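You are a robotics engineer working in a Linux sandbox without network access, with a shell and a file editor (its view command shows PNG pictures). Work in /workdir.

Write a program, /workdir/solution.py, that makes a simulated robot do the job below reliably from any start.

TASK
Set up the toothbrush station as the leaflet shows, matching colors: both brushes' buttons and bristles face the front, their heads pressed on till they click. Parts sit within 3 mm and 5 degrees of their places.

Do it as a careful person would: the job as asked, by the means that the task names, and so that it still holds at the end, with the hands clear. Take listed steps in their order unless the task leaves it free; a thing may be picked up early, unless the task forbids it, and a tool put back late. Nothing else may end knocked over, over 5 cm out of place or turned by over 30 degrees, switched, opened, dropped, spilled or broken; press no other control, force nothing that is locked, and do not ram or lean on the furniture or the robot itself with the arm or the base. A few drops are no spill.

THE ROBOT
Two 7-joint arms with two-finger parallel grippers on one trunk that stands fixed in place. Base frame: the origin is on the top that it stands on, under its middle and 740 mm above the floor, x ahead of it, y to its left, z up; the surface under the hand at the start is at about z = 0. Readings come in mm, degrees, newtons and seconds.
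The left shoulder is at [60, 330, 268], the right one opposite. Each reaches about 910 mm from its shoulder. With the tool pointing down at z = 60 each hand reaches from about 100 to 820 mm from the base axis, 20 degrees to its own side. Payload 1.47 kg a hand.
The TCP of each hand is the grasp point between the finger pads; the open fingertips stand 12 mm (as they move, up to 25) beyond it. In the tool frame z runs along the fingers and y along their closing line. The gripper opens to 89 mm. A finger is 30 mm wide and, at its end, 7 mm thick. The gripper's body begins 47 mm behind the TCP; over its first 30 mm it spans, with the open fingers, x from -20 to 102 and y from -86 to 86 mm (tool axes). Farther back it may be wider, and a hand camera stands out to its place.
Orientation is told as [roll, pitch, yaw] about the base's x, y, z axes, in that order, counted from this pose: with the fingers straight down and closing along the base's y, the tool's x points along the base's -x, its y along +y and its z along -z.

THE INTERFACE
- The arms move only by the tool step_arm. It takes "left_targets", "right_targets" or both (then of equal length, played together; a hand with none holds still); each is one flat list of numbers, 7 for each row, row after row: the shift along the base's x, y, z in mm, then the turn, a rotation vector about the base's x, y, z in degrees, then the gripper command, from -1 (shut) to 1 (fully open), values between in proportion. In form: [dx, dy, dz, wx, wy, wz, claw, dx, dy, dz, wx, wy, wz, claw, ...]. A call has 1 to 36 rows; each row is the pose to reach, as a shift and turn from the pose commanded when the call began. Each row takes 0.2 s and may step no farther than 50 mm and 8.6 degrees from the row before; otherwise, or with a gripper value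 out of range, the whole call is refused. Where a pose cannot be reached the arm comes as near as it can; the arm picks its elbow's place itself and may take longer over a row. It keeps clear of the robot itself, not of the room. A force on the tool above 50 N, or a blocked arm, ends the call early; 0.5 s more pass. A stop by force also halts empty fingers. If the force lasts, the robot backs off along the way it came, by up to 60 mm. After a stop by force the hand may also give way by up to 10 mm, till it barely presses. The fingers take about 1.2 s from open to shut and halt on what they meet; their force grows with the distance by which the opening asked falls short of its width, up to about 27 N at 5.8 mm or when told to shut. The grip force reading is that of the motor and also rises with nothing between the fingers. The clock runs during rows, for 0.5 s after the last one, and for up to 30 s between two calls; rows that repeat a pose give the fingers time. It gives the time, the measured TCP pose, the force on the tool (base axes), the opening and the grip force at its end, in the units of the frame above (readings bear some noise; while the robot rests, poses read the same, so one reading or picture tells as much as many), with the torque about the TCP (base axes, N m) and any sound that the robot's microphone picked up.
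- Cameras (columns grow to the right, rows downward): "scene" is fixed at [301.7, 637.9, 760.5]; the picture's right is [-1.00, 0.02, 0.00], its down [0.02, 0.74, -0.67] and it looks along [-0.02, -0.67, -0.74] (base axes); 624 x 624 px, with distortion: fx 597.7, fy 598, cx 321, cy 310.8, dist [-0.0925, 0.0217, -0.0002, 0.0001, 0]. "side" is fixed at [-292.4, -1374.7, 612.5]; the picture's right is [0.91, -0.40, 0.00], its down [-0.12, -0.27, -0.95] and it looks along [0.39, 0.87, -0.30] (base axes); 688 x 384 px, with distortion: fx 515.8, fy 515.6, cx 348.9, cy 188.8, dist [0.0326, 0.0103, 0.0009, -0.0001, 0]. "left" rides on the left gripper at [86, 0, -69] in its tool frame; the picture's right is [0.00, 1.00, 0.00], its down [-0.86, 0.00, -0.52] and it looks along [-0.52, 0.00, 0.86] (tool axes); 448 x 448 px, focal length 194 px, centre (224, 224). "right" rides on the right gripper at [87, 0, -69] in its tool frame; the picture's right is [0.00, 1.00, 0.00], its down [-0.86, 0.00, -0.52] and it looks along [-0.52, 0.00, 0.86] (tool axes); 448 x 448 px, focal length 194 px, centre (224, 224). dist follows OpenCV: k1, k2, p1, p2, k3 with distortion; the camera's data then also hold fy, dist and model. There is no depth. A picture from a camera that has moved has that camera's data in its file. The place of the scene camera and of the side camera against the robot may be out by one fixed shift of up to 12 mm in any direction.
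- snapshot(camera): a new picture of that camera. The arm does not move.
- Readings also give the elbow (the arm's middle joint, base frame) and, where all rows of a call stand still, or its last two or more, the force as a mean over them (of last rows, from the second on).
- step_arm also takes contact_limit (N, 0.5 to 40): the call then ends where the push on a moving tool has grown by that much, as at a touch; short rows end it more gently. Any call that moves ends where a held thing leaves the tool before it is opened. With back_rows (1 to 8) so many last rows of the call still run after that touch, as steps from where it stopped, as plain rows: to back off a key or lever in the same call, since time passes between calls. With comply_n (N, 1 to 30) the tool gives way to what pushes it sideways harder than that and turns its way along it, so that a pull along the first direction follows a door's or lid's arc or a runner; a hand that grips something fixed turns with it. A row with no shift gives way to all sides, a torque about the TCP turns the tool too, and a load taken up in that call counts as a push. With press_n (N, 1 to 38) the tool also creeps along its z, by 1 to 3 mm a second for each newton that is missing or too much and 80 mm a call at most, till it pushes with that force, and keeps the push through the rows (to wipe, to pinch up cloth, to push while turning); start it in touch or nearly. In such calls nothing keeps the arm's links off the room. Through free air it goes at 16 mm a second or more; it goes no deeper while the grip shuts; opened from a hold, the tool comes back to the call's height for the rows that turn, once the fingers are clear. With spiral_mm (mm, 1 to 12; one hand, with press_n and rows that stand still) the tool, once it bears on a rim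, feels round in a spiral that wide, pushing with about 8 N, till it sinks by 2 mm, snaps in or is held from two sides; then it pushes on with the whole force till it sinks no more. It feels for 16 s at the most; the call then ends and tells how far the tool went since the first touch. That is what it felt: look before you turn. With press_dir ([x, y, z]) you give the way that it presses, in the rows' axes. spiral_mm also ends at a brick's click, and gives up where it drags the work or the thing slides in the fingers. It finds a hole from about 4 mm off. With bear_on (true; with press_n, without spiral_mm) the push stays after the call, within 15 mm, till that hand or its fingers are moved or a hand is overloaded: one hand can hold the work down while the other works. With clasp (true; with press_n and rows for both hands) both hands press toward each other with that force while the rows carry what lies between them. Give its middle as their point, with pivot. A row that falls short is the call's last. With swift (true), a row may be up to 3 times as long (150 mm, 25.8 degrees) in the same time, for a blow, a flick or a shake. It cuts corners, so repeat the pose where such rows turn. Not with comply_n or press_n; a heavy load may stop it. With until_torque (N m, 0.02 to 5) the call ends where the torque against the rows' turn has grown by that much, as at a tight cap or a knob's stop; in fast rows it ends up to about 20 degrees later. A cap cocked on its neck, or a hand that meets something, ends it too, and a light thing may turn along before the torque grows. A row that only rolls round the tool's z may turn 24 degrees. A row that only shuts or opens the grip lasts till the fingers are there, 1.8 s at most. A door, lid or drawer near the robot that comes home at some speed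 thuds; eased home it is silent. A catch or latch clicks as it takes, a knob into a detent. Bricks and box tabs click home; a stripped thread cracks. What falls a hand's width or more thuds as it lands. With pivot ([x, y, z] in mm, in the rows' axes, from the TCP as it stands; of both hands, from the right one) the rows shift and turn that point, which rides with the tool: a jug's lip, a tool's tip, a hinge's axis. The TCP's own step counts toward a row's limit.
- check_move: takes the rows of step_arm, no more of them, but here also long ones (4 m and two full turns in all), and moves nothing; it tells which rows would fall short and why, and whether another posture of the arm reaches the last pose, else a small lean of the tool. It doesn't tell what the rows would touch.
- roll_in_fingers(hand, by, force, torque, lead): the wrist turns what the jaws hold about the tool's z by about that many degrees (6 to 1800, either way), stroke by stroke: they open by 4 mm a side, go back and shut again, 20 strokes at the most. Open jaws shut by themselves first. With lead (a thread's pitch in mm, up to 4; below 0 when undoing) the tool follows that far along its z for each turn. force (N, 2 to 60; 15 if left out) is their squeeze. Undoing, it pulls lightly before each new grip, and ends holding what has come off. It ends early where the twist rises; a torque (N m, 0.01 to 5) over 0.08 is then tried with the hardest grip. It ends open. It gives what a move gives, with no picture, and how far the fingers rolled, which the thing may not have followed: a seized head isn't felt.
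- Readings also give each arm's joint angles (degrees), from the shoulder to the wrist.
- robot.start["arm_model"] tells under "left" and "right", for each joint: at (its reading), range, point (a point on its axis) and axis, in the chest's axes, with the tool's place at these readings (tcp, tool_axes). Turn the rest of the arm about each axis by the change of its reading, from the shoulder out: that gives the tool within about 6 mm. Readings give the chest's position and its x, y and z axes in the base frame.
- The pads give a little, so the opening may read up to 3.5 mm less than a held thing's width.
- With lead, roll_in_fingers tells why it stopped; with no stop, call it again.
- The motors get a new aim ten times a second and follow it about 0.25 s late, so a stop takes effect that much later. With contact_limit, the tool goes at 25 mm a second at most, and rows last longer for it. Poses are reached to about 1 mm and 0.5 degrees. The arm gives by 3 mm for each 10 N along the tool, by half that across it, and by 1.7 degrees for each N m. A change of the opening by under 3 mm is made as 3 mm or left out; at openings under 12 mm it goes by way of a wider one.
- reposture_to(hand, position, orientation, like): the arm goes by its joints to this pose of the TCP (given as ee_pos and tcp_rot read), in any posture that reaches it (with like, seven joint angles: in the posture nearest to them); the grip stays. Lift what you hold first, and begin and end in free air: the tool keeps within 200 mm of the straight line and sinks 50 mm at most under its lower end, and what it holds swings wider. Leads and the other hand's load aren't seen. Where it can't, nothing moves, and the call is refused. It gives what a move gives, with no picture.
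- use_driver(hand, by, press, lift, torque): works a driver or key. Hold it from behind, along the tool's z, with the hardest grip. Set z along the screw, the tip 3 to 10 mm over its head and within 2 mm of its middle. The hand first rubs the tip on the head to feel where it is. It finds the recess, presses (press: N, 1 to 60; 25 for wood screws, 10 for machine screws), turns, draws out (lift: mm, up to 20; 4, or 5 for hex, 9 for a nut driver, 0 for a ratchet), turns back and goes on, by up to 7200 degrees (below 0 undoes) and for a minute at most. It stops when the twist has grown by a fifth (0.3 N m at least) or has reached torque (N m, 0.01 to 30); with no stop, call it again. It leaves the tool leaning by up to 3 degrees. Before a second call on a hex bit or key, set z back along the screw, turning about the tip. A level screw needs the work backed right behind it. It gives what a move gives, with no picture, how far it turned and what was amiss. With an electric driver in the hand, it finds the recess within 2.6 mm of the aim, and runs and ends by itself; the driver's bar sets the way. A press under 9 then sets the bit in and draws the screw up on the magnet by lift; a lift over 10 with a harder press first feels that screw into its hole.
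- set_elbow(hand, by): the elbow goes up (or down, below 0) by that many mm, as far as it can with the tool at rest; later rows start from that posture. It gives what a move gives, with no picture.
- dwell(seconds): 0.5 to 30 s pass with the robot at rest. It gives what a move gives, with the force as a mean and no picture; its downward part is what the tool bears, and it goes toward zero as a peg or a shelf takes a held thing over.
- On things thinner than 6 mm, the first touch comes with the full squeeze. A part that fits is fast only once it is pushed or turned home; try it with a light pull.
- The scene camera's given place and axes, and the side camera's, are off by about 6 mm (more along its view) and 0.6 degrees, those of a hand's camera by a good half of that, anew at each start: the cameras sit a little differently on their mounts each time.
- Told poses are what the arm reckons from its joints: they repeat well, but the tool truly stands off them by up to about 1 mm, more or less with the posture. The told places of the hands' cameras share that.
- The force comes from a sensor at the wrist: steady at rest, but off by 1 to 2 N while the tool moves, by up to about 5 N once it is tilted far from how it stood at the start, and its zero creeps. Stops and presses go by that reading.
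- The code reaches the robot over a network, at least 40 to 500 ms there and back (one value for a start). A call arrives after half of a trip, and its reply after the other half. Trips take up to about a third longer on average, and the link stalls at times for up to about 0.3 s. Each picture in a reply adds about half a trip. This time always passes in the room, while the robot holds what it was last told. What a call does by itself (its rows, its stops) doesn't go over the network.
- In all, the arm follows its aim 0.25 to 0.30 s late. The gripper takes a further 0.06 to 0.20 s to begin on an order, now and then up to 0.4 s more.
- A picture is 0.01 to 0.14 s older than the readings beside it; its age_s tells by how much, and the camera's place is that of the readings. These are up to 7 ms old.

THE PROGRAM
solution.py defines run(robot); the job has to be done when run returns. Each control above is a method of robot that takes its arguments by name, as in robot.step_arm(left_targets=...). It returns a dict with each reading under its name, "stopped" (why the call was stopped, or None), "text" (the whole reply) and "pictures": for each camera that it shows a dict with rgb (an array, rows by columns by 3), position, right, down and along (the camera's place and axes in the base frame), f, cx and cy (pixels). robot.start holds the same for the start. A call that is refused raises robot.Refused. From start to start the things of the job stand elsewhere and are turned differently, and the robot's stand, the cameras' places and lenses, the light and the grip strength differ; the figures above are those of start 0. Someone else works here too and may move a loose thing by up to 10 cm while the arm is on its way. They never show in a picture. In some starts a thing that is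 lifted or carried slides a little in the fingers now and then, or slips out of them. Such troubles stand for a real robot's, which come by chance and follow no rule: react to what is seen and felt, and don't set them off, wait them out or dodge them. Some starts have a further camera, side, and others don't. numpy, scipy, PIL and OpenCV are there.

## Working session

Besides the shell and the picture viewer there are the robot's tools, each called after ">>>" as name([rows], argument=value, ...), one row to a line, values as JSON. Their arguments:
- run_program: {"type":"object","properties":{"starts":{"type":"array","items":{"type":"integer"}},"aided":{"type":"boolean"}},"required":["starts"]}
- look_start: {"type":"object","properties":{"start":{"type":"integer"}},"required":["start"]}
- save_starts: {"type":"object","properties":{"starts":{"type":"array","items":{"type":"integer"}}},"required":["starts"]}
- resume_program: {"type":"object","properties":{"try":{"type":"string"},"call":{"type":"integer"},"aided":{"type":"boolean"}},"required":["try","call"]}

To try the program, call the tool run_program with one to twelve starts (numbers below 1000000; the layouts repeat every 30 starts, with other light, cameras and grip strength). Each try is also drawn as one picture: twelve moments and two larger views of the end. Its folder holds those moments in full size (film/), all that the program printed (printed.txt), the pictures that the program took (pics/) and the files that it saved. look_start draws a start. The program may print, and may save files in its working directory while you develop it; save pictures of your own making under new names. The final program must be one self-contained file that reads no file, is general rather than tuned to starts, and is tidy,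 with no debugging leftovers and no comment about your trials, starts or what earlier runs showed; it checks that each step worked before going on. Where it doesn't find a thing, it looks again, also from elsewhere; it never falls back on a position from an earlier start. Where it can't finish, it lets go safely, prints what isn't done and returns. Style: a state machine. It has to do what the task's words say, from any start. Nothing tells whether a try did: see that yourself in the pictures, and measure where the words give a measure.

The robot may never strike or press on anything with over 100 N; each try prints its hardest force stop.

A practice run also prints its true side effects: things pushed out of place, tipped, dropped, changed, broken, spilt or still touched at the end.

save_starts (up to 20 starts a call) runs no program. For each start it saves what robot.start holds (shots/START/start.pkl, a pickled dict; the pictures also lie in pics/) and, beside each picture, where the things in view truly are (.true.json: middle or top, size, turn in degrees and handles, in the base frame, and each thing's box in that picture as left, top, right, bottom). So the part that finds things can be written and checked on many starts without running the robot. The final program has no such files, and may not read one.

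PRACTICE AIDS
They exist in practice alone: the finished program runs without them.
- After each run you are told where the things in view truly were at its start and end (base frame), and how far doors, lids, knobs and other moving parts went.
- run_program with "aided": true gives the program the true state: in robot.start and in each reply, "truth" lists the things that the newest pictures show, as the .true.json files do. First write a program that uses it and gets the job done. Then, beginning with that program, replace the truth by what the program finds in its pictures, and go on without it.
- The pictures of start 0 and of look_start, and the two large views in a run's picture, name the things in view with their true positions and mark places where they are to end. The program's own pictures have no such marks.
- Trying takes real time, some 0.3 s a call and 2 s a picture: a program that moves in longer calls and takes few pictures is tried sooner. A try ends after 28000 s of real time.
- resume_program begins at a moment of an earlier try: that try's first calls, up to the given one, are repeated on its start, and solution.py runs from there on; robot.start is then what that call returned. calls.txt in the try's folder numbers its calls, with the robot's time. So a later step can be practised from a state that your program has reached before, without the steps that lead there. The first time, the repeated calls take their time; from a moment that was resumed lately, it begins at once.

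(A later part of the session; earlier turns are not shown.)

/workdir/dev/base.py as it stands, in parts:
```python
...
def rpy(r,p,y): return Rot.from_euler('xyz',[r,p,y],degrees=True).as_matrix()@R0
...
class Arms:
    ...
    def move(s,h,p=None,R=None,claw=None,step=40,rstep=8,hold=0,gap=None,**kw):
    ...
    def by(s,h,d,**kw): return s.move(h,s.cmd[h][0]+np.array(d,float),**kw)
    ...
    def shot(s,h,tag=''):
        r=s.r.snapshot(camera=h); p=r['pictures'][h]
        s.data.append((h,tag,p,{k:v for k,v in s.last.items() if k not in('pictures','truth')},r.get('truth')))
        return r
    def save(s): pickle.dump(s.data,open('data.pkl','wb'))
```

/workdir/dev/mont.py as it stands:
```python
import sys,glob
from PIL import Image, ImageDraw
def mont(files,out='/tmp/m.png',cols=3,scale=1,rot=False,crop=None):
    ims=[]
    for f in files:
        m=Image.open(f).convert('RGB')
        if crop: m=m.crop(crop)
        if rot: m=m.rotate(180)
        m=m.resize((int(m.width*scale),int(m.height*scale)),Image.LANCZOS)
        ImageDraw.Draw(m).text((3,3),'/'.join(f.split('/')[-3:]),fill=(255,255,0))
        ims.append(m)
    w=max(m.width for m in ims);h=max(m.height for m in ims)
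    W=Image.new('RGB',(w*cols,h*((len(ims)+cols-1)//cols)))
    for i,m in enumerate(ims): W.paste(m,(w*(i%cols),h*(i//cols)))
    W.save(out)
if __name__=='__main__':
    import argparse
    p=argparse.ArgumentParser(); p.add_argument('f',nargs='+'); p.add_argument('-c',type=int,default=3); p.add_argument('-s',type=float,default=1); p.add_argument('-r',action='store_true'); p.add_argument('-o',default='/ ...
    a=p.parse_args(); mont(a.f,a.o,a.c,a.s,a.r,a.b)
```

>>> resume_program(try="008_start9", call=29, aided=true)

```text
start 9: the program ran to its end; ended at 141 s after 107 calls; force stops 0; side effects: none; picture: runs/009_start9/film.png
truly, at the start (base frame, mm): blue toothbrush handle middle [428.0, 340.0, 91.0], turned -70.0 degrees; pink toothbrush handle middle [428.0, 260.0, 91.0], turned -115.0 degrees; green brush head middle [356.0, -130.0, 48.0], turned -90.0 degrees; yellow brush head middle [276.0, -130.0, 48.0], turned -90.0 degrees; brush head cover middle [435.0, -128.0, 64.0], turned 100.0 degrees; upturned gargle cup middle [215.0, 349.0, 48.0], turned -37.0 degrees; sand timer middle [359.0, 241.0, 48.0], turned -108.0 degrees; drip drawer middle [252.0, 235.0, 18.0], turned -90.0 degrees; blue brush head middle [276.0, -199.0, 48.0], turned -110.0 degrees; pink brush head middle [356.0, -201.0, 48.0], turned -65.0 degrees; toothbrush station base middle [398.0, 70.0, 34.0], turned -90.0 degrees; toothbrush board middle [358.0, 70.0, 11.0], turned -90.0 degrees; toothbrush station leaflet middle [641.0, 63.0, 133.0], turned -92.0 degrees; lavender guest soap middle [417.0, 530.0, 19.0], turned -86.0 degrees; lavender guest soap middle [483.0, 530.0, 19.0], turned -93.0 degrees
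truly, at the end (base frame, mm): blue toothbrush handle middle [428.0, 340.0, 91.0], turned -70.0 degrees; pink toothbrush handle middle [428.0, 260.0, 91.0], turned -115.0 degrees; green brush head middle [396.0, -10.0, 82.0], turned -90.0 degrees; yellow brush head middle [396.0, -34.0, 82.0], turned -89.0 degrees; brush head cover middle [398.0, -21.0, 90.0], turned 100.0 degrees; upturned gargle cup middle [215.0, 349.0, 48.0], turned -37.0 degrees; sand timer middle [429.0, 71.0, 75.0], turned -109.0 degrees; drip drawer middle [372.0, 70.0, 22.0], turned -90.0 degrees; blue brush head middle [276.0, -199.0, 49.0], turned -110.0 degrees; pink brush head middle [356.0, -201.0, 49.0], turned -65.0 degrees; toothbrush station base middle [398.0, 70.0, 34.0], turned -90.0 degrees; toothbrush board middle [358.0, 70.0, 11.0], turned -90.0 degrees; toothbrush station leaflet middle [641.0, 63.0, 133.0], turned -92.0 degrees; lavender guest soap middle [417.0, 530.0, 19.0], turned -86.0 degrees; lavender guest soap middle [483.0, 530.0, 19.0], turned -93.0 degrees
[0.01, 0.0, 0.01] gap 17.6 24.5 t 120.3 
   TRUE brush head cover [435.0, -128.0, 65.0] 100.0 0 [10.0, 120.0]
r want [ 435.  -128.   261.2] got [434.1, -128.7, 260.4] [0.1, -0.1, 0.2] F [-0.1, 0.2, -0.6] T [-0.03, -0.01, 0.0] gap 17.6 24.7 t 121.7 
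   TRUE brush head cover [435.0, -128.0, 195.0] 100.0 0 [139.0, 250.0]
r want [398. -22. 261.] got [397.6, -21.6, 260.6] [0.1, -0.1, 0.2] F [0.2, 0.1, -0.2] T [-0.02, 0.02, 0.01] gap 17.6 24.9 t 123.0 
   TRUE brush head cover [398.0, -21.0, 194.0] 100.0 0 [139.0, 250.0]
r want [398. -22. 176.] got [398.2, -22.4, 175.3] [0.1, -0.1, 0.2] F [0.1, 0.2, -0.4] T [-0.04, 0.02, 0.0] gap 17.6 24.6 t 127.0 
   TRUE brush head cover [399.0, -22.0, 109.0] 100.0 0 [54.0, 165.0]
r want [398. -22. 159.] got [397.7, -21.6, 158.7] [0.1, -0.1, 0.2] F [-0.1, -0.1, -0.3] T [0.01, 0.0, 0.0] gap 17.6 25.1 t 128.9 
   feel [5, 0, 0] [ 5.1 -0.1 -0.4] False
   feel [-5, 0, 0] [-5.  -0.3 -0.5] False
STOP/SHORT stopped in row 4 (right hand): the force on the tool changed by as much as was asked; the commanded pose now lies on the row's line, as far along as the tool got
   feel [0, 5, 0] [0.3 2.4 0. ] True
STOP/SHORT stopped in row 4 (right hand): the force on the tool changed by as much as was asked; the commanded pose now lies on the row's line, as far along as the tool got
   feel [0, -5, 0] [-0.7 -3.  -0.5] True
STOP/SHORT stopped in row 3 (right hand): the force on the tool changed by as much as was asked; the commanded pose now lies on the row's line, as far along as the tool got
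r want [398. -22. 151.] got [398.1, -22.1, 156.1] [0.2, -0.2, 0.2] F [-0.4, 0.1, 0.5] T [-0.01, -0.05, 0.01] gap 17.6 24.7 t 138.9 {'stopped in row 3 (right hand)': "the force on the tool changed by as much as was asked; the commanded pose now lies on the row's line, as far along as the tool got"}
   TRUE green brush head [396.0, -10.0, 82.0] -90.0 0 [43.0, 121.0]
   TRUE yellow brush head [396.0, -34.0, 82.0] -89.0 0 [43.0, 121.0]
   TRUE brush head cover [398.0, -21.0, 91.0] 100.0 1 [35.0, 146.0]
r want [398.1 -22.1 156.1] got [398.2, -22.1, 156.1] [0.2, -0.2, 0.2] F [0.0, 0.1, 0.4] T [-0.02, 0.0, 0.0] gap 29.6 0.0 t 140.1 
r want [398.1 -22.1 216.1] got [398.2, -22.2, 215.8] [0.1, -0.1, 0.3] F [0.0, 0.1, -0.2] T [-0.03, 0.0, 0.0] gap 29.6 0.2 t 141.1 
   TRUE green brush head [396.0, -10.0, 82.0] -90.0 0 [43.0, 121.0]
   TRUE yellow brush head [396.0, -34.0, 82.0] -89.0 0 [43.0, 121.0]
   TRUE brush head cover [398.0, -21.0, 90.0] 100.0 0 [35.0, 145.0]
```

```bash
cd /workdir && grep -v '^STOP' runs/009_start9/printed.txt | cut -c1-170 | head -90; python3 dev/mont.py -r -s 1 -c 4 $(ls runs/009_start9/pics/*_left.png runs/009_start9/pics/*_right.png| sort | grep -v /000_ | tail -24)
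```

```text
--- timer
l want [300. 150. 260.] got [299.8, 149.8, 259.5] [0.0, 0.0, -0.3] F [0.4, 0.0, 0.0] T [0.01, 0.04, -0.01] gap 39.9 0.0 t 34.7 
l want [340. 241. 260.] got [339.4, 240.8, 260.2] [0.3, 0.1, -0.2] F [-0.1, -0.1, 0.1] T [0.01, -0.01, -0.01] gap 39.9 0.1 t 36.6 
l want [299. 241. 218.] got [299.1, 240.1, 218.4] [0.1, -25.0, 0.0] F [-0.5, -0.2, 0.6] T [0.01, -0.01, 0.01] gap 39.9 0.1 t 38.0 
   TRUE sand timer [359.0, 241.0, 48.0] -108.0 0 [8.0, 89.0]
l want [359. 241. 200.] got [358.0, 240.6, 200.3] [0.1, 0.2, 0.0] F [-0.1, 0.1, 0.2] T [-0.01, -0.01, -0.01] gap 39.9 0.1 t 40.3 
l want [359. 241.  95.] got [359.3, 240.8, 95.3] [0.1, 0.2, 0.0] F [0.0, 0.2, 0.3] T [-0.04, 0.0, 0.0] gap 39.9 0.1 t 45.8 
   TRUE sand timer [359.0, 241.0, 48.0] -108.0 0 [8.0, 89.0]
l want [359. 241.  95.] got [359.3, 240.8, 95.3] [0.1, 0.2, 0.0] F [0.0, 0.1, 0.2] T [-0.03, 0.0, 0.0] gap 21.6 25.1 t 47.3 
   TRUE sand timer [359.0, 241.0, 49.0] -108.0 1 [8.0, 89.0]
l want [359. 241. 200.] got [358.6, 240.9, 200.4] [0.1, 0.1, 0.0] F [-0.1, -0.2, -0.3] T [0.02, -0.02, -0.01] gap 21.6 24.6 t 48.5 
   TRUE sand timer [358.0, 241.0, 154.0] -108.0 1 [113.0, 194.0]
l want [380. 100. 200.] got [380.3, 99.7, 199.4] [0.1, 0.3, 0.1] F [-0.1, 0.1, -0.4] T [-0.03, -0.02, 0.01] gap 21.6 24.5 t 50.0 
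l want [429.  70. 140.] got [429.2, 70.3, 139.2] [0.1, 0.2, 0.0] F [0.2, 0.1, -0.2] T [-0.02, 0.02, -0.01] gap 21.6 24.6 t 51.2 
   TRUE sand timer [429.0, 71.0, 92.0] -108.0 1 [52.0, 133.0]
   TRUE toothbrush station base [398.0, 70.0, 34.0] -90.0 0 [9.0, 59.0]
l want [429.  70. 131.] got [429.5, 69.9, 131.1] [0.0, 0.2, 0.0] F [-0.1, -0.1, 0.0] T [-0.02, -0.01, 0.0] gap 21.6 25.3 t 52.4 
   feel [4, 0, 0] [ 1.3 -0.1 -0.2] True
   feel [-4, 0, 0] [-0.1 -0.1 -0.2] True
   feel [0, 4, 0] [0.  0.4 0.8] True
   feel [0, -4, 0] [ 0.  -1.  -0.9] True
l want [429.  70. 115.] got [429.4, 69.8, 121.7] [0.1, 0.2, 0.0] F [-0.3, 0.3, 1.3] T [-0.03, -0.05, 0.0] gap 21.6 24.7 t 61.7 {'stopped in row 6 (left hand)': "the force
   TRUE sand timer [429.0, 70.0, 75.0] -108.0 1 [35.0, 115.0]
l want [429.4  69.8 121.7] got [429.4, 69.8, 121.7] [0.1, 0.2, 0.0] F [-0.1, 0.2, 0.3] T [-0.04, -0.01, 0.0] gap 34.4 0.0 t 63.0 
l want [429.4  69.8 181.7] got [428.3, 69.9, 182.2] [0.0, 0.2, 0.0] F [0.0, -0.1, 0.1] T [0.0, 0.0, 0.01] gap 34.4 0.1 t 63.9 
   TRUE sand timer [429.0, 71.0, 75.0] -109.0 0 [35.0, 115.0]
l want [300. 300. 350.] got [299.5, 300.3, 350.1] [-0.1, 0.0, 0.0] F [-0.2, 0.0, 0.0] T [0.0, -0.04, 0.0] gap 34.4 0.0 t 66.2 
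--- green
r want [ 358. -130.  220.] got [358.1, -129.5, 220.1] [0.0, 0.0, -0.2] F [-0.2, -0.2, 0.0] T [0.02, -0.03, 0.0] gap 23.9 0.2 t 68.2 
r want [ 358. -130.  130.] got [358.2, -129.7, 129.7] [-0.1, 0.0, -0.3] F [0.3, 0.2, 0.3] T [-0.03, 0.04, 0.0] gap 23.9 0.1 t 69.3 
   TRUE green brush head [356.0, -130.0, 48.0] -90.0 0 [9.0, 87.0]
r want [ 358. -130.   99.] got [357.7, -130.1, 98.9] [-0.1, 0.0, -0.2] F [-0.1, -0.2, 0.3] T [0.03, -0.01, 0.01] gap 23.9 0.2 t 71.2 
r want [ 358. -130.   99.] got [357.7, -130.2, 98.9] [0.0, 0.0, -0.3] F [-0.1, 0.1, -0.1] T [-0.02, -0.01, 0.01] gap 10.7 25.1 t 72.6 
   TRUE green brush head [356.0, -130.0, 48.0] -90.0 0 [9.0, 87.0]
r want [ 358. -130.  124.] got [357.8, -130.3, 123.6] [0.0, -0.1, -0.2] F [-0.1, 0.0, 0.1] T [-0.02, -0.01, 0.0] gap 10.7 24.5 t 74.2 
r want [ 358. -130.  200.] got [358.1, -130.5, 200.1] [0.0, 0.0, -0.3] F [0.5, 0.0, 0.6] T [0.0, 0.07, 0.01] gap 10.7 24.9 t 75.2 
r want [398. -10. 200.] got [398.2, -9.7, 199.8] [0.0, 0.0, -0.2] F [0.0, 0.1, 0.3] T [-0.02, -0.01, 0.0] gap 10.7 24.9 t 76.8 
r want [398.  -10.  152.6] got [398.2, -10.3, 152.9] [0.0, 0.0, -0.3] F [0.3, 0.5, 0.3] T [-0.08, 0.03, 0.0] gap 10.7 24.8 t 77.8 
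   TRUE green brush head [396.0, -10.0, 102.0] -90.0 0 [63.0, 141.0]
r want [398.  -10.  140.6] got [397.7, -9.7, 140.3] [0.0, 0.0, -0.2] F [0.2, 0.4, 0.1] T [-0.07, 0.03, 0.0] gap 10.7 24.5 t 79.2 
   feel [3, 0, 0] [ 1.   0.  -0.4] True
   feel [-3, 0, 0] [-0.8  0.3  0.4] True
   feel [0, 3, 0] [0.1 0.6 0. ] True
   feel [0, -3, 0] [ 0.2 -0.9  0. ] True
r want [398.  -10.  128.6] got [398.3, -9.4, 132.7] [0.0, 0.0, -0.2] F [-0.1, 0.0, 1.0] T [-0.04, -0.02, 0.0] gap 10.7 25.6 t 88.1 {'stopped in row 4 (right hand)': "the 
   TRUE green brush head [396.0, -9.0, 82.0] -90.0 1 [43.0, 121.0]
   TRUE toothbrush station base [398.0, 70.0, 34.0] -90.0 0 [9.0, 59.0]
r want [398.3  -9.4 132.7] got [398.3, -9.4, 132.6] [0.0, 0.0, -0.2] F [-0.2, 0.1, -0.1] T [-0.02, -0.03, 0.0] gap 15.1 0.0 t 89.2 
r want [398.3  -9.4 172.7] got [398.4, -9.4, 172.2] [0.1, -0.1, -0.2] F [0.2, 0.3, 0.4] T [-0.05, 0.04, 0.0] gap 15.1 0.1 t 90.0 
   TRUE green brush head [395.0, -10.0, 82.0] -90.0 0 [43.0, 121.0]
   TRUE toothbrush station base [398.0, 70.0, 34.0] -90.0 0 [9.0, 59.0]
r want [398.3  -9.4 212.7] got [398.4, -9.2, 213.0] [0.1, -0.1, -0.2] F [-0.1, 0.4, -0.2] T [-0.06, -0.01, -0.01] gap 15.1 0.1 t 90.8 
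--- yellow
r want [ 278. -130.  220.] got [278.0, -130.7, 219.8] [0.3, -0.1, 0.3] F [-0.1, 0.0, -0.1] T [-0.01, -0.01, 0.0] gap 23.9 0.0 t 92.4 
r want [ 278. -130.  130.] got [277.8, -130.6, 129.1] [0.0, 0.2, 0.2] F [-0.1, 0.3, -0.2] T [-0.04, -0.01, 0.01] gap 23.9 0.0 t 93.6 
   TRUE yellow brush head [276.0, -130.0, 48.0] -90.0 0 [9.0, 87.0]
r want [ 278. -130.   99.] got [277.7, -130.4, 99.4] [0.2, 0.1, 0.2] F [0.2, 0.0, 0.2] T [0.0, 0.02, 0.01] gap 23.9 0.1 t 95.5 
r want [ 278. -130.   99.] got [277.6, -130.6, 99.0] [0.1, 0.1, 0.3] F [-0.2, 0.2, 0.2] T [-0.03, -0.02, 0.01] gap 11.1 25.2 t 96.7 
   TRUE yellow brush head [276.0, -130.0, 48.0] -90.0 1 [9.0, 88.0]
r want [ 278. -130.  124.] got [278.0, -130.3, 124.0] [0.2, 0.1, 0.2] F [-0.6, 0.3, 0.2] T [-0.04, -0.09, 0.0] gap 11.1 24.4 t 98.3 
r want [ 278. -130.  200.] got [277.5, -130.9, 199.7] [0.2, 0.1, 0.3] F [0.0, 0.3, 0.0] T [-0.04, -0.01, 0.01] gap 11.1 24.8 t 99.3 
r want [398. -34. 200.] got [398.3, -34.1, 199.7] [0.0, 0.0, 0.2] F [-0.1, 0.0, 0.4] T [0.0, -0.01, 0.0] gap 11.1 25.0 t 100.7 
r want [398.  -34.  152.6] got [398.0, -34.3, 152.3] [0.1, -0.1, 0.2] F [-0.1, 0.2, 0.4] T [-0.04, -0.02, 0.01] gap 11.1 24.9 t 101.7 
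   TRUE yellow brush head [396.0, -34.0, 102.0] -90.0 1 [62.0, 141.0]
r want [398.  -34.  140.6] got [397.7, -34.5, 140.3] [0.1, -0.1, 0.2] F [-0.2, 0.1, -0.2] T [-0.02, -0.02, 0.01] gap 11.1 24.9 t 103.1 
   feel [3, 0, 0] [ 0.8 -0.1 -0.7] True
   feel [-3, 0, 0] [-0.2  0.   0.1] True
   feel [0, 3, 0] [-0.3  0.8  0.1] True
   feel [0, -3, 0] [-0.4 -0.8  0. ] True
r want [398.  -34.  128.6] got [398.7, -33.5, 139.1] [0.1, -0.1, 0.2] F [-0.3, 0.1, 1.5] T [-0.02, -0.04, 0.0] gap 10.7 25.4 t 111.8 {'stopped in row 3 (right hand)': "th
   TRUE yellow brush head [396.0, -33.0, 89.0] -90.0 1 [49.0, 128.0]
   TRUE toothbrush station base [398.0, 70.0, 34.0] -90.0 0 [9.0, 59.0]
r want [398.7 -33.5 139.1] got [398.7, -33.6, 139.5] [0.2, -0.1, 0.2] F [0.1, 0.0, 1.9] T [0.0, 0.01, 0.0] gap 14.7 0.0 t 113.4 
r want [398.7 -33.5 179.1] got [398.1, -33.7, 179.2] [0.2, -0.1, 0.2] F [0.1, 0.1, 0.5] T [-0.02, 0.01, 0.0] gap 15.1 0.1 t 114.3 
   TRUE green brush head [396.0, -10.0, 82.0] -90.0 0 [43.0, 121.0]
   TRUE yellow brush head [396.0, -33.0, 82.0] -89.0 0 [43.0, 121.0]
   TRUE toothbrush station base [398.0, 70.0, 34.0] -90.0 0 [9.0, 59.0]
r want [398.7 -33.5 219.1] got [398.8, -33.4, 218.8] [0.2, -0.2, 0.2] F [0.0, 0.4, 0.4] T [-0.06, -0.01, 0.0] gap 15.1 0.1 t 115.2 
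--- cover
r want [ 435. -128.  220.] got [434.4, -128.6, 219.6] [0.2, -0.2, 0.2] F [0.1, -0.1, 0.0] T [0.0, 0.0, 0.01] gap 34.0 0.0 t 116.5 
r want [ 435. -128.  150.] got [434.9, -127.7, 150.0] [0.1, -0.1, 0.1] F [0.0, 0.3, 0.4] T [-0.04, -0.01, 0.0] gap 34.0 0.0 t 117.5 
   TRUE brush head cover [435.0, -128.0, 65.0] 100.0 0 [10.0, 120.0]
r want [ 435.  -128.   131.2] got [434.9, -127.9, 131.0] [0.1, -0.2, 0.2] F [-0.2, 0.3, 0.5] T [-0.04, -0.04, 0.0] gap 34.0 0.1 t 118.9 
r want [ 435.  -128.   131.2] got [434.6, -128.1, 130.6] [0.2, -0.2, 0.2] F [0.0, 0.1, 0.6] T [0.01, 0.0, 0.01] gap 17.6 24.5 t 120.3 
   TRUE brush head cover [435.0, -128.0, 65.0] 100.0 0 [10.0, 120.0]
r want [ 435.  -128.   261.2] got [434.1, -128.7, 260.4] [0.1, -0.1, 0.2] F [-0.1, 0.2, -0.6] T [-0.03, -0.01, 0.0] gap 17.6 24.7 t 121.7 
   TRUE brush head cover [435.0, -128.0, 195.0] 100.0 0 [139.0, 250.0]
r want [398. -22. 261.] got [397.6, -21.6, 260.6] [0.1, -0.1, 0.2] F [0.2, 0.1, -0.2] T [-0.02, 0.02, 0.01] gap 17.6 24.9 t 123.0 
   TRUE brush head cover [398.0, -21.0, 194.0] 100.0 0 [139.0, 250.0]
r want [398. -22. 176.] got [398.2, -22.4, 175.3] [0.1, -0.1, 0.2] F [0.1, 0.2, -0.4] T [-0.04, 0.02, 0.0] gap 17.6 24.6 t 127.0 
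```

View /tmp/m.png

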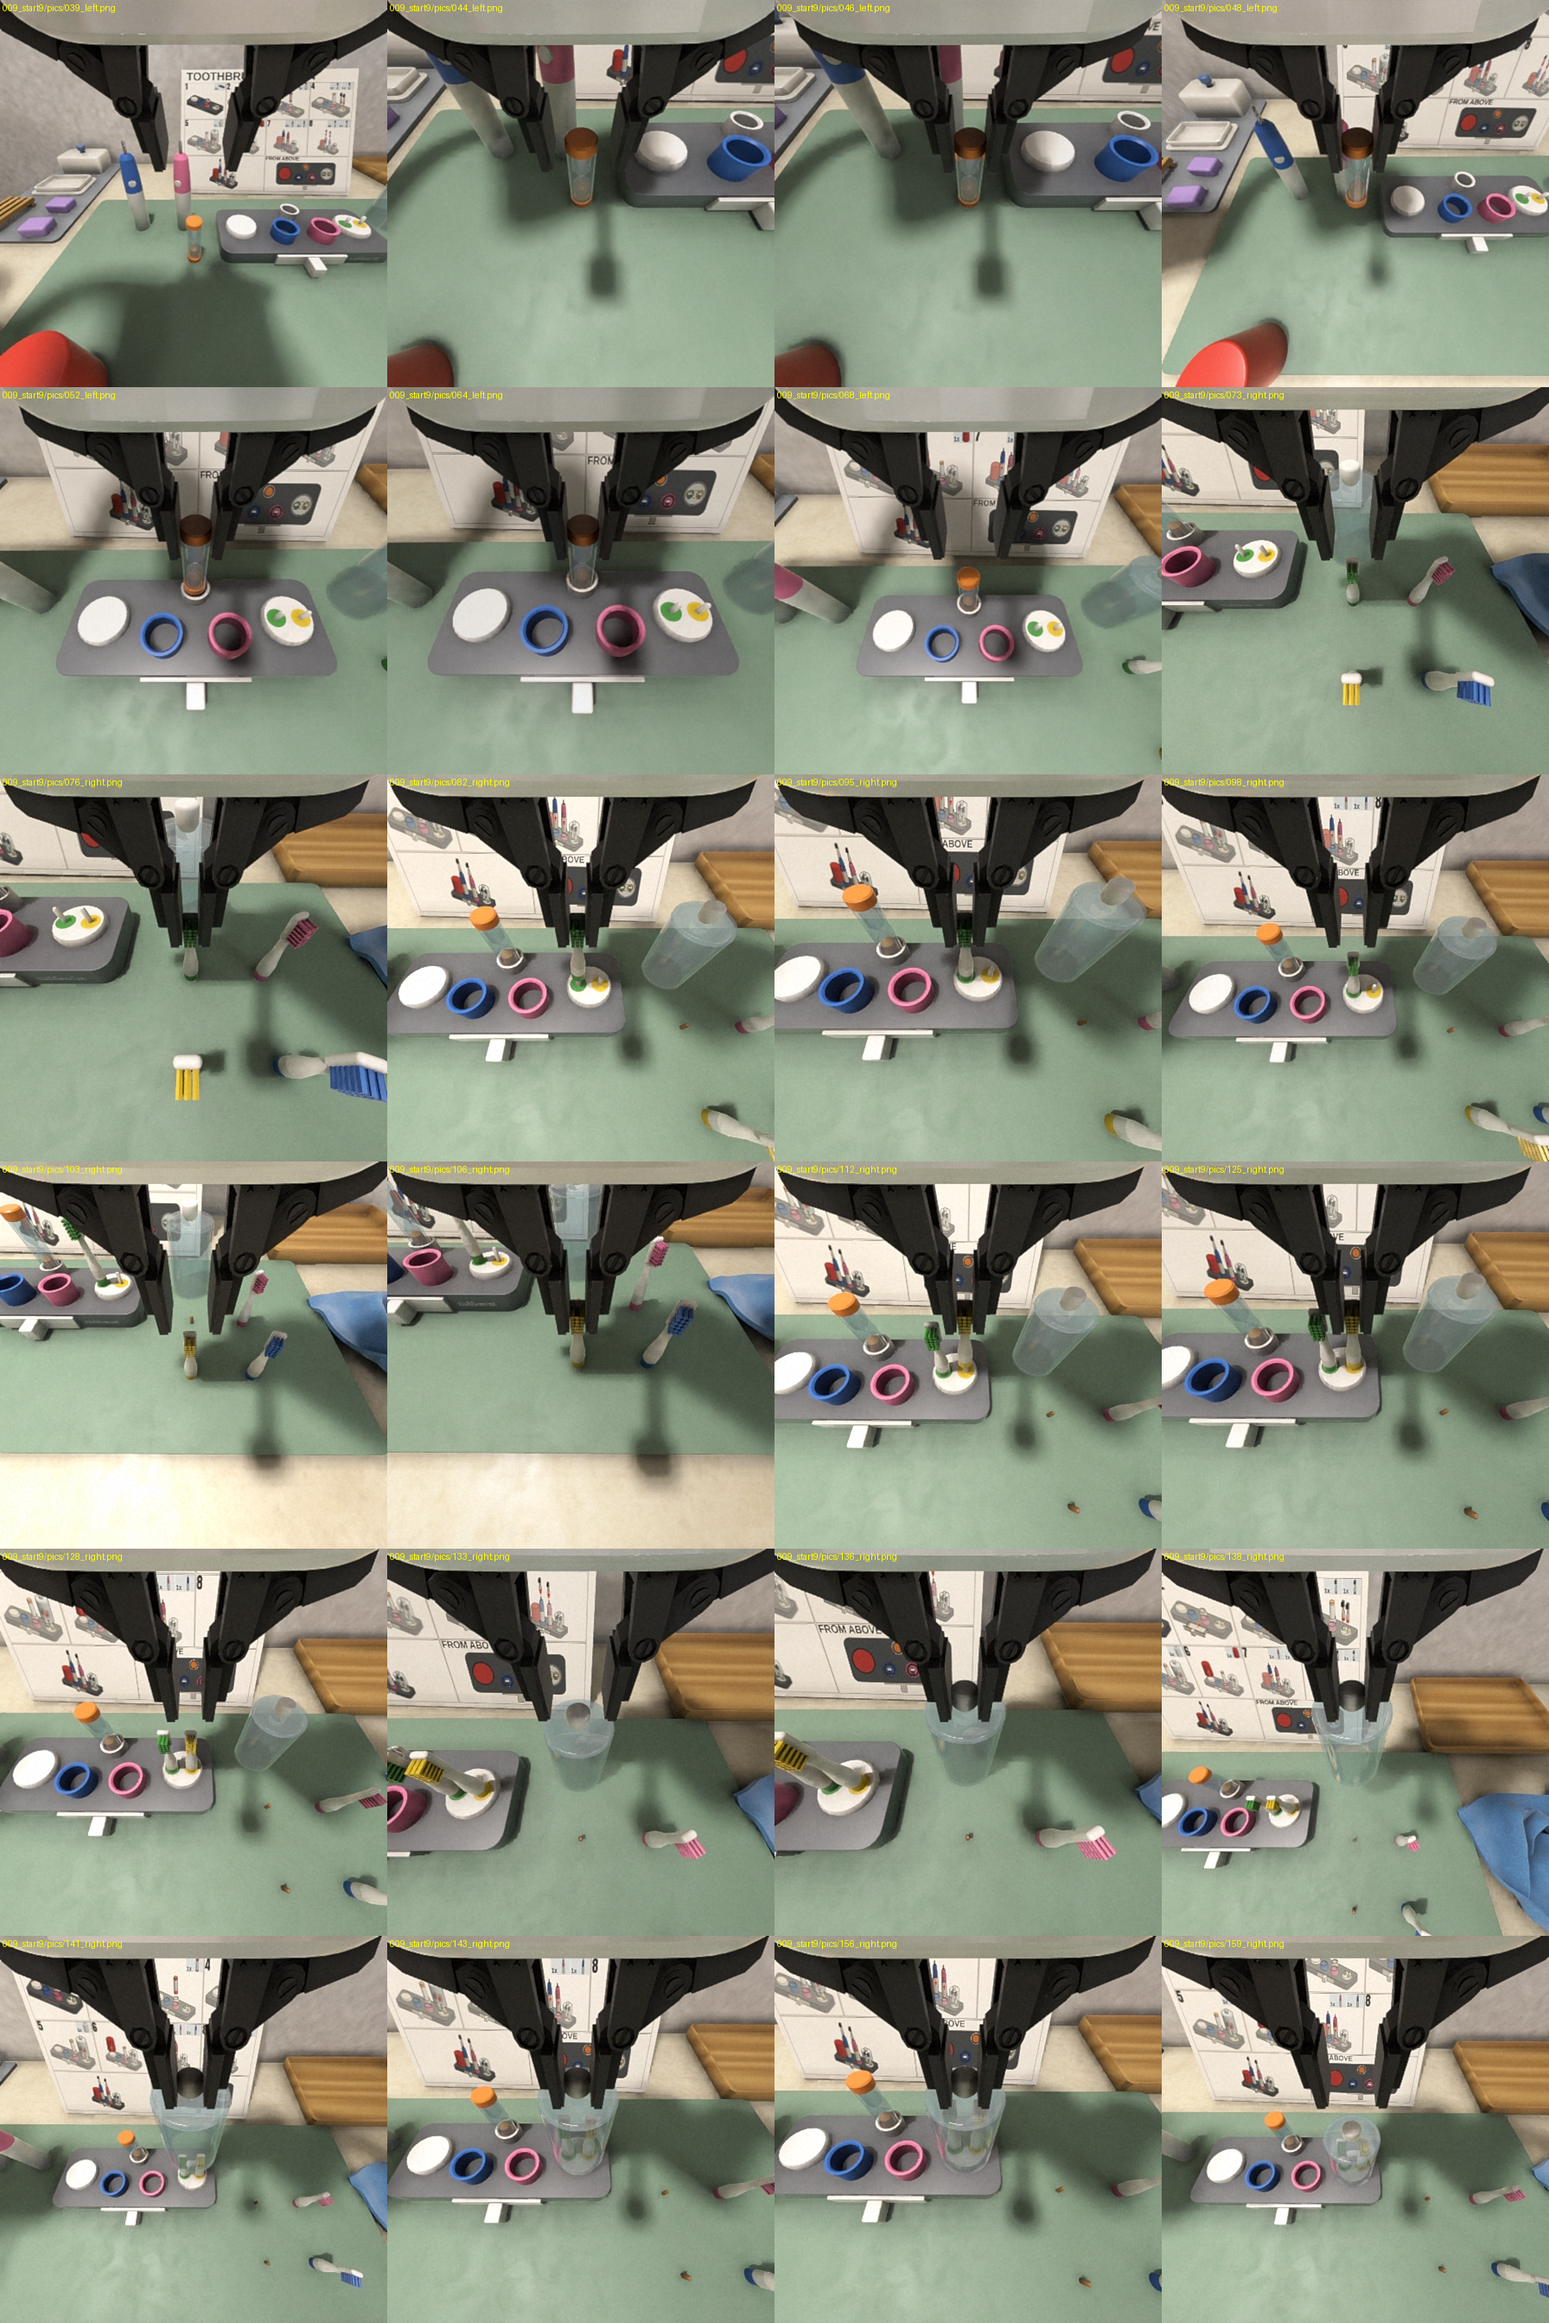

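```bash
cd /workdir && python3 dev/mont.py -r -s 5 -c 3 -b 170 130 290 260 runs/009_start9/pics/112_right.png runs/009_start9/pics/125_right.png runs/009_start9/pics/128_right.png; grep -n "" runs/009_start9/calls.txt | sed -n 95,115p; ls runs/009_start9/film
```

```text
95:95 101.7 s snapshot
96:96 103.1 s step_arm
97:97 104.3 s step_arm
98:98 105.0 s step_arm
99:99 106.1 s step_arm
100:100 106.9 s step_arm
101:101 108.1 s step_arm
102:102 108.9 s step_arm
103:103 109.9 s step_arm
104:104 110.7 s step_arm
105:105 111.8 s step_arm
106:106 111.8 s snapshot
107:107 113.4 s step_arm
108:108 114.3 s step_arm
109:109 114.4 s snapshot
110:110 115.2 s step_arm
111:111 116.5 s step_arm
112:112 117.5 s step_arm
113:113 117.6 s snapshot
114:114 118.9 s step_arm
115:115 120.3 s step_arm
00_0s.png
01_15s.png
02_30s.png
03_40s.png
04_51s.png
05_63s.png
06_80s.png
07_92s.png
08_104s.png
09_117s.png
10_130s.png
11_141s.png
```

View /tmp/m.png

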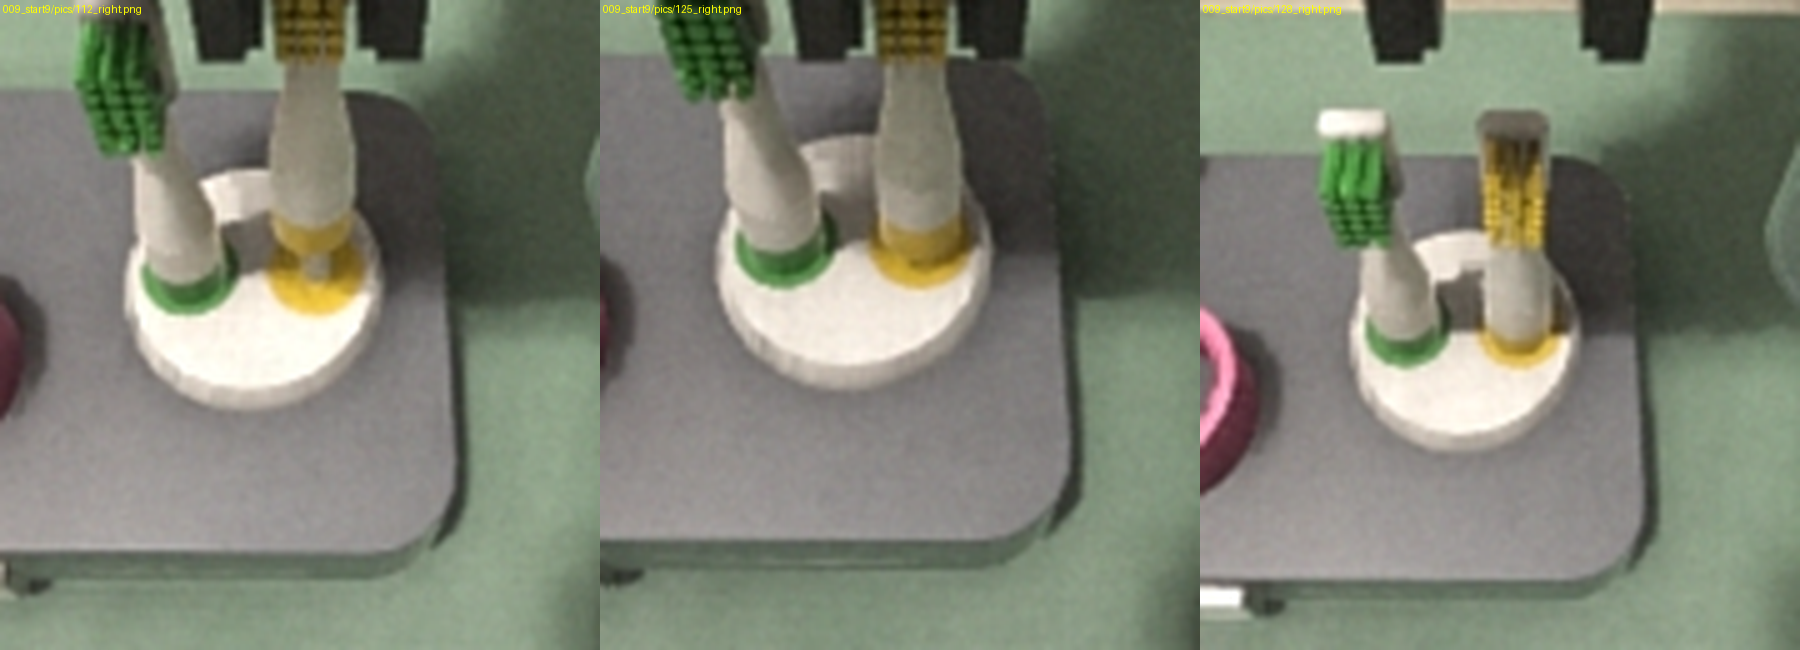

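```bash
cd /workdir && tail -3 runs/009_start9/calls.txt; cat > dev/e8.py <<'E'
def run(robot):
    a=Arms(robot); a.claw['left']=30/44.4-1; a.claw['right']=30/44.4-1
    def tr(h,*names):
        r=a.shot(h,names[0])
        for t in r.get('truth') or []:
            if any(n in t['name'] for n in names): print('   TRUE',t['name'],t['centre'],t['yaw'],t['tilt'],t['foot_top_z'])
    def feel(h,n=4,step=1.5,lim=1.5):
        c=a.cmd[h][0].copy(); a.v=False
        for d in([n,0,0],[-n,0,0],[0,n,0],[0,-n,0]):
            a.move(h,c+np.array(d),contact_limit=lim,step=step); print('   feel',d,np.round(np.array(a.last[h+'_ee_pos'])-c,1),bool(a.last['stopped'])); a.move(h,c)
        a.v=True
    R=rpy(0,0,0); L='left'; H='right'
    a.move(H,[330,-250,330])
    print('--- cup')
    Rt=rpy(0,15,0)
    a.move(L,[240,349,250],Rt,gap=75); a.move(L,[215,349,140],Rt); tr(L,'cup')
    a.move(L,[215,349,80],contact_limit=4); a.move(L,claw=-1); tr(L,'cup')
    a.move(L,[225,349,200]); tr(L,'cup'); a.move(L,[300,162,200]); a.move(L,[398,162,200]); a.move(L,[398,162,80+40]); tr(L,'cup','base')
    a.move(L,[398,162,80+28.5],contact_limit=3,step=3); feel(L)
    a.move(L,[398,162,80+20],contact_limit=3,step=3); tr(L,'cup'); a.move(L,gap=66); a.by(L,[0,0,60]); tr(L,'cup')
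    a.by(L,[0,0,100])
    for name,p,yaw,y in(('pink',(428,260),-25,40),('blue',(428,340),20,100)):
        print('---',name)
        Rg=rpy(0,0,yaw)
        a.move(L,[*p,260],Rg,gap=40); a.move(L,[*p,205]); tr(L,name+' t')
        a.move(L,[*p,8+140],contact_limit=4); a.move(L,claw=-1); tr(L,name+' t')
        a.move(L,[*p,300]); tr(L,name+' t'); a.move(L,[380,y,300],R); a.move(L,[380,y,140+8.6+54]); tr(L,name+' t')
        a.move(L,[380,y,140+8.6+38],contact_limit=3,step=3); feel(L)
        a.move(L,[380,y,140+8.6+18],contact_limit=3,step=3); tr(L,name+' t'); a.move(L,gap=36); a.by(L,[0,0,70]); tr(L,name+' t'); a.by(L,[0,0,40])
    a.move(L,[300,300,350])
    for name,p,yaw,y in(('pink',(358,-200),25,40),('blue',(278,-200),-20,100)):
        print('---',name)
        Rg=rpy(0,0,yaw)
        a.move(H,[*p,220],Rg,gap=24); a.move(H,[*p,130]); tr(H,name+' b')
        a.move(H,[*p,9+55+25],contact_limit=4); a.move(H,claw=-1); tr(H,name+' b')
        a.by(H,[0,0,25],step=5)
        top=8.6+26+165
        a.move(H,[*p,top+80+30]); a.move(H,[380,y,top+80+30],R); a.move(H,[380,y,top+80+4]); tr(H,name)
        a.move(H,[380,y,top+80-8],contact_limit=3,step=3); feel(H,3,1.5,1); tr(H,name)
        a.move(H,[380,y,top+80-25],contact_limit=3,step=3); tr(H,name)
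        for lim in (6,10,15,22,30):
            a.move(H,[380,y,top+80-32],contact_limit=lim,step=2); print([l for l in a.last['text'].split('\n') if not l.startswith(('left','right','chest'))]); 
            if 'click' in a.last['text']: break
        tr(H,name)
        a.move(H,gap=22); a.by(H,[0,0,40]); tr(H,name); a.by(H,[0,0,20])
    a.move(H,[230,70,260],rpy(0,-45,0),gap=88); tr(H,'')
    a.save()
E
cat dev/base.py dev/e8.py > solution.py
```

```text
134 140.1 s step_arm
135 141.1 s step_arm
136 141.2 s snapshot
```

>>> resume_program(try="009_start9", call=135, aided=true)

```text
start 9: the program ran to its end; ended at 307 s after 149 calls; force stops 0; side effects: none; picture: runs/010_start9/film.png
truly, at the start (base frame, mm): blue toothbrush handle middle [428.0, 340.0, 91.0], turned -70.0 degrees; pink toothbrush handle middle [428.0, 260.0, 91.0], turned -115.0 degrees; green brush head middle [356.0, -130.0, 48.0], turned -90.0 degrees; yellow brush head middle [276.0, -130.0, 48.0], turned -90.0 degrees; brush head cover middle [435.0, -128.0, 64.0], turned 100.0 degrees; upturned gargle cup middle [215.0, 349.0, 48.0], turned -37.0 degrees; sand timer middle [359.0, 241.0, 48.0], turned -108.0 degrees; drip drawer middle [252.0, 235.0, 18.0], turned -90.0 degrees; blue brush head middle [276.0, -199.0, 48.0], turned -110.0 degrees; pink brush head middle [356.0, -201.0, 48.0], turned -65.0 degrees; toothbrush station base middle [398.0, 70.0, 34.0], turned -90.0 degrees; toothbrush board middle [358.0, 70.0, 11.0], turned -90.0 degrees; toothbrush station leaflet middle [641.0, 63.0, 133.0], turned -92.0 degrees; lavender guest soap middle [417.0, 530.0, 19.0], turned -86.0 degrees; lavender guest soap middle [483.0, 530.0, 19.0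], turned -93.0 degrees
truly, at the end (base frame, mm): blue toothbrush handle middle [380.0, 101.0, 117.0], turned -90.0 degrees; pink toothbrush handle middle [380.0, 41.0, 118.0], turned -90.0 degrees; green brush head middle [396.0, -10.0, 82.0], turned -90.0 degrees; yellow brush head middle [396.0, -33.0, 82.0], turned -89.0 degrees; brush head cover middle [398.0, -21.0, 90.0], turned 100.0 degrees; upturned gargle cup middle [398.0, 162.0, 75.0], turned -36.0 degrees; sand timer middle [429.0, 71.0, 75.0], turned -109.0 degrees; drip drawer middle [372.0, 70.0, 22.0], turned -90.0 degrees; blue brush head middle [378.0, 101.0, 220.0], turned -90.0 degrees; pink brush head middle [378.0, 41.0, 220.0], turned -90.0 degrees; toothbrush board middle [358.0, 70.0, 11.0], turned -90.0 degrees; toothbrush station base middle [398.0, 70.0, 34.0], turned -90.0 degrees; lavender guest soap middle [417.0, 530.0, 19.0], turned -86.0 degrees; toothbrush station leaflet middle [641.0, 63.0, 133.0], turned -92.0 degrees; lavender guest soap middle [483.0, 530.0, 19.0], turned -93.0 degrees
uch as was asked; the commanded pose now lies on the row's line, as far along as the tool got"}
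['time_s: 297.3', 'heard: snap', "stopped in row 9 (right hand): the force on the tool changed by as much as was asked; the commanded pose now lies on the row's line, as far along as the tool got"]
STOP/SHORT None
r want [380.  100.  247.6] got [380.9, 101.2, 260.3] [0.5, -0.4, 0.0] F [-0.9, -1.0, 17.6] T [-0.06, 0.0, 0.01] gap 10.7 25.0 t 299.3 
['time_s: 299.3']
STOP/SHORT None
r want [380.  100.  247.6] got [381.6, 101.6, 257.0] [0.9, -0.9, 0.0] F [-0.7, -1.7, 29.6] T [-0.2, 0.04, 0.01] gap 10.7 24.8 t 301.2 
['time_s: 301.2']
   TRUE blue toothbrush handle [381.0, 101.0, 117.0] -90.0 1 [34.0, 200.0]
   TRUE blue brush head [379.0, 102.0, 219.0] -90.0 0 [180.0, 258.0]
r want [381.6 101.6 257. ] got [381.1, 101.0, 257.1] [0.8, -0.8, 0.0] F [-0.1, 0.0, 0.2] T [0.0, -0.03, 0.01] gap 21.6 0.0 t 303.4 
STOP/SHORT None
r want [381.6 101.6 297. ] got [378.2, 97.7, 274.3] [0.1, 0.0, 0.0] F [-0.2, 0.3, 0.2] T [-0.05, -0.05, 0.01] gap 21.6 0.1 t 304.1 
   TRUE blue toothbrush handle [380.0, 101.0, 117.0] -90.0 0 [35.0, 200.0]
   TRUE blue brush head [378.0, 101.0, 220.0] -90.0 0 [181.0, 259.0]
r want [378.2  97.7 294.3] got [378.1, 97.7, 294.6] [0.1, 0.0, 0.0] F [-0.5, 0.0, -0.1] T [0.0, -0.09, 0.0] gap 21.6 0.0 t 305.0 
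r want [230.  70. 260.] got [230.3, 70.1, 260.2] [0.3, -45.1, -0.1] F [-0.6, -0.5, -1.9] T [0.06, -0.27, 0.06] gap 88.0 0.1 t 306.9 
   TRUE blue toothbrush handle [380.0, 101.0, 117.0] -90.0 0 [35.0, 200.0]
   TRUE pink toothbrush handle [380.0, 41.0, 118.0] -90.0 0 [35.0, 200.0]
   TRUE green brush head [396.0, -10.0, 82.0] -90.0 0 [43.0, 121.0]
   TRUE yellow brush head [396.0, -33.0, 82.0] -89.0 0 [43.0, 121.0]
   TRUE brush head cover [398.0, -21.0, 90.0] 100.0 0 [35.0, 145.0]
   TRUE upturned gargle cup [398.0, 162.0, 75.0] -36.0 0 [35.0, 115.0]
   TRUE sand timer [429.0, 71.0, 75.0] -109.0 0 [35.0, 115.0]
   TRUE drip drawer [372.0, 70.0, 22.0] -90.0 0 [13.0, 32.0]
   TRUE blue brush head [378.0, 101.0, 220.0] -90.0 0 [181.0, 259.0]
   TRUE pink brush head [378.0, 41.0, 220.0] -90.0 0 [181.0, 259.0]
   TRUE toothbrush board [358.0, 70.0, 11.0] -90.0 0 [0.0, 23.0]
   TRUE toothbrush station base [398.0, 70.0, 34.0] -90.0 0 [9.0, 59.0]
   TRUE lavender guest soap [417.0, 530.0, 19.0] -86.0 0 [8.0, 30.0]
   TRUE toothbrush station leaflet [641.0, 63.0, 133.0] -92.0 0 [0.0, 265.0]
   TRUE lavender guest soap [483.0, 530.0, 19.0] -93.0 0 [8.0, 30.0]
```

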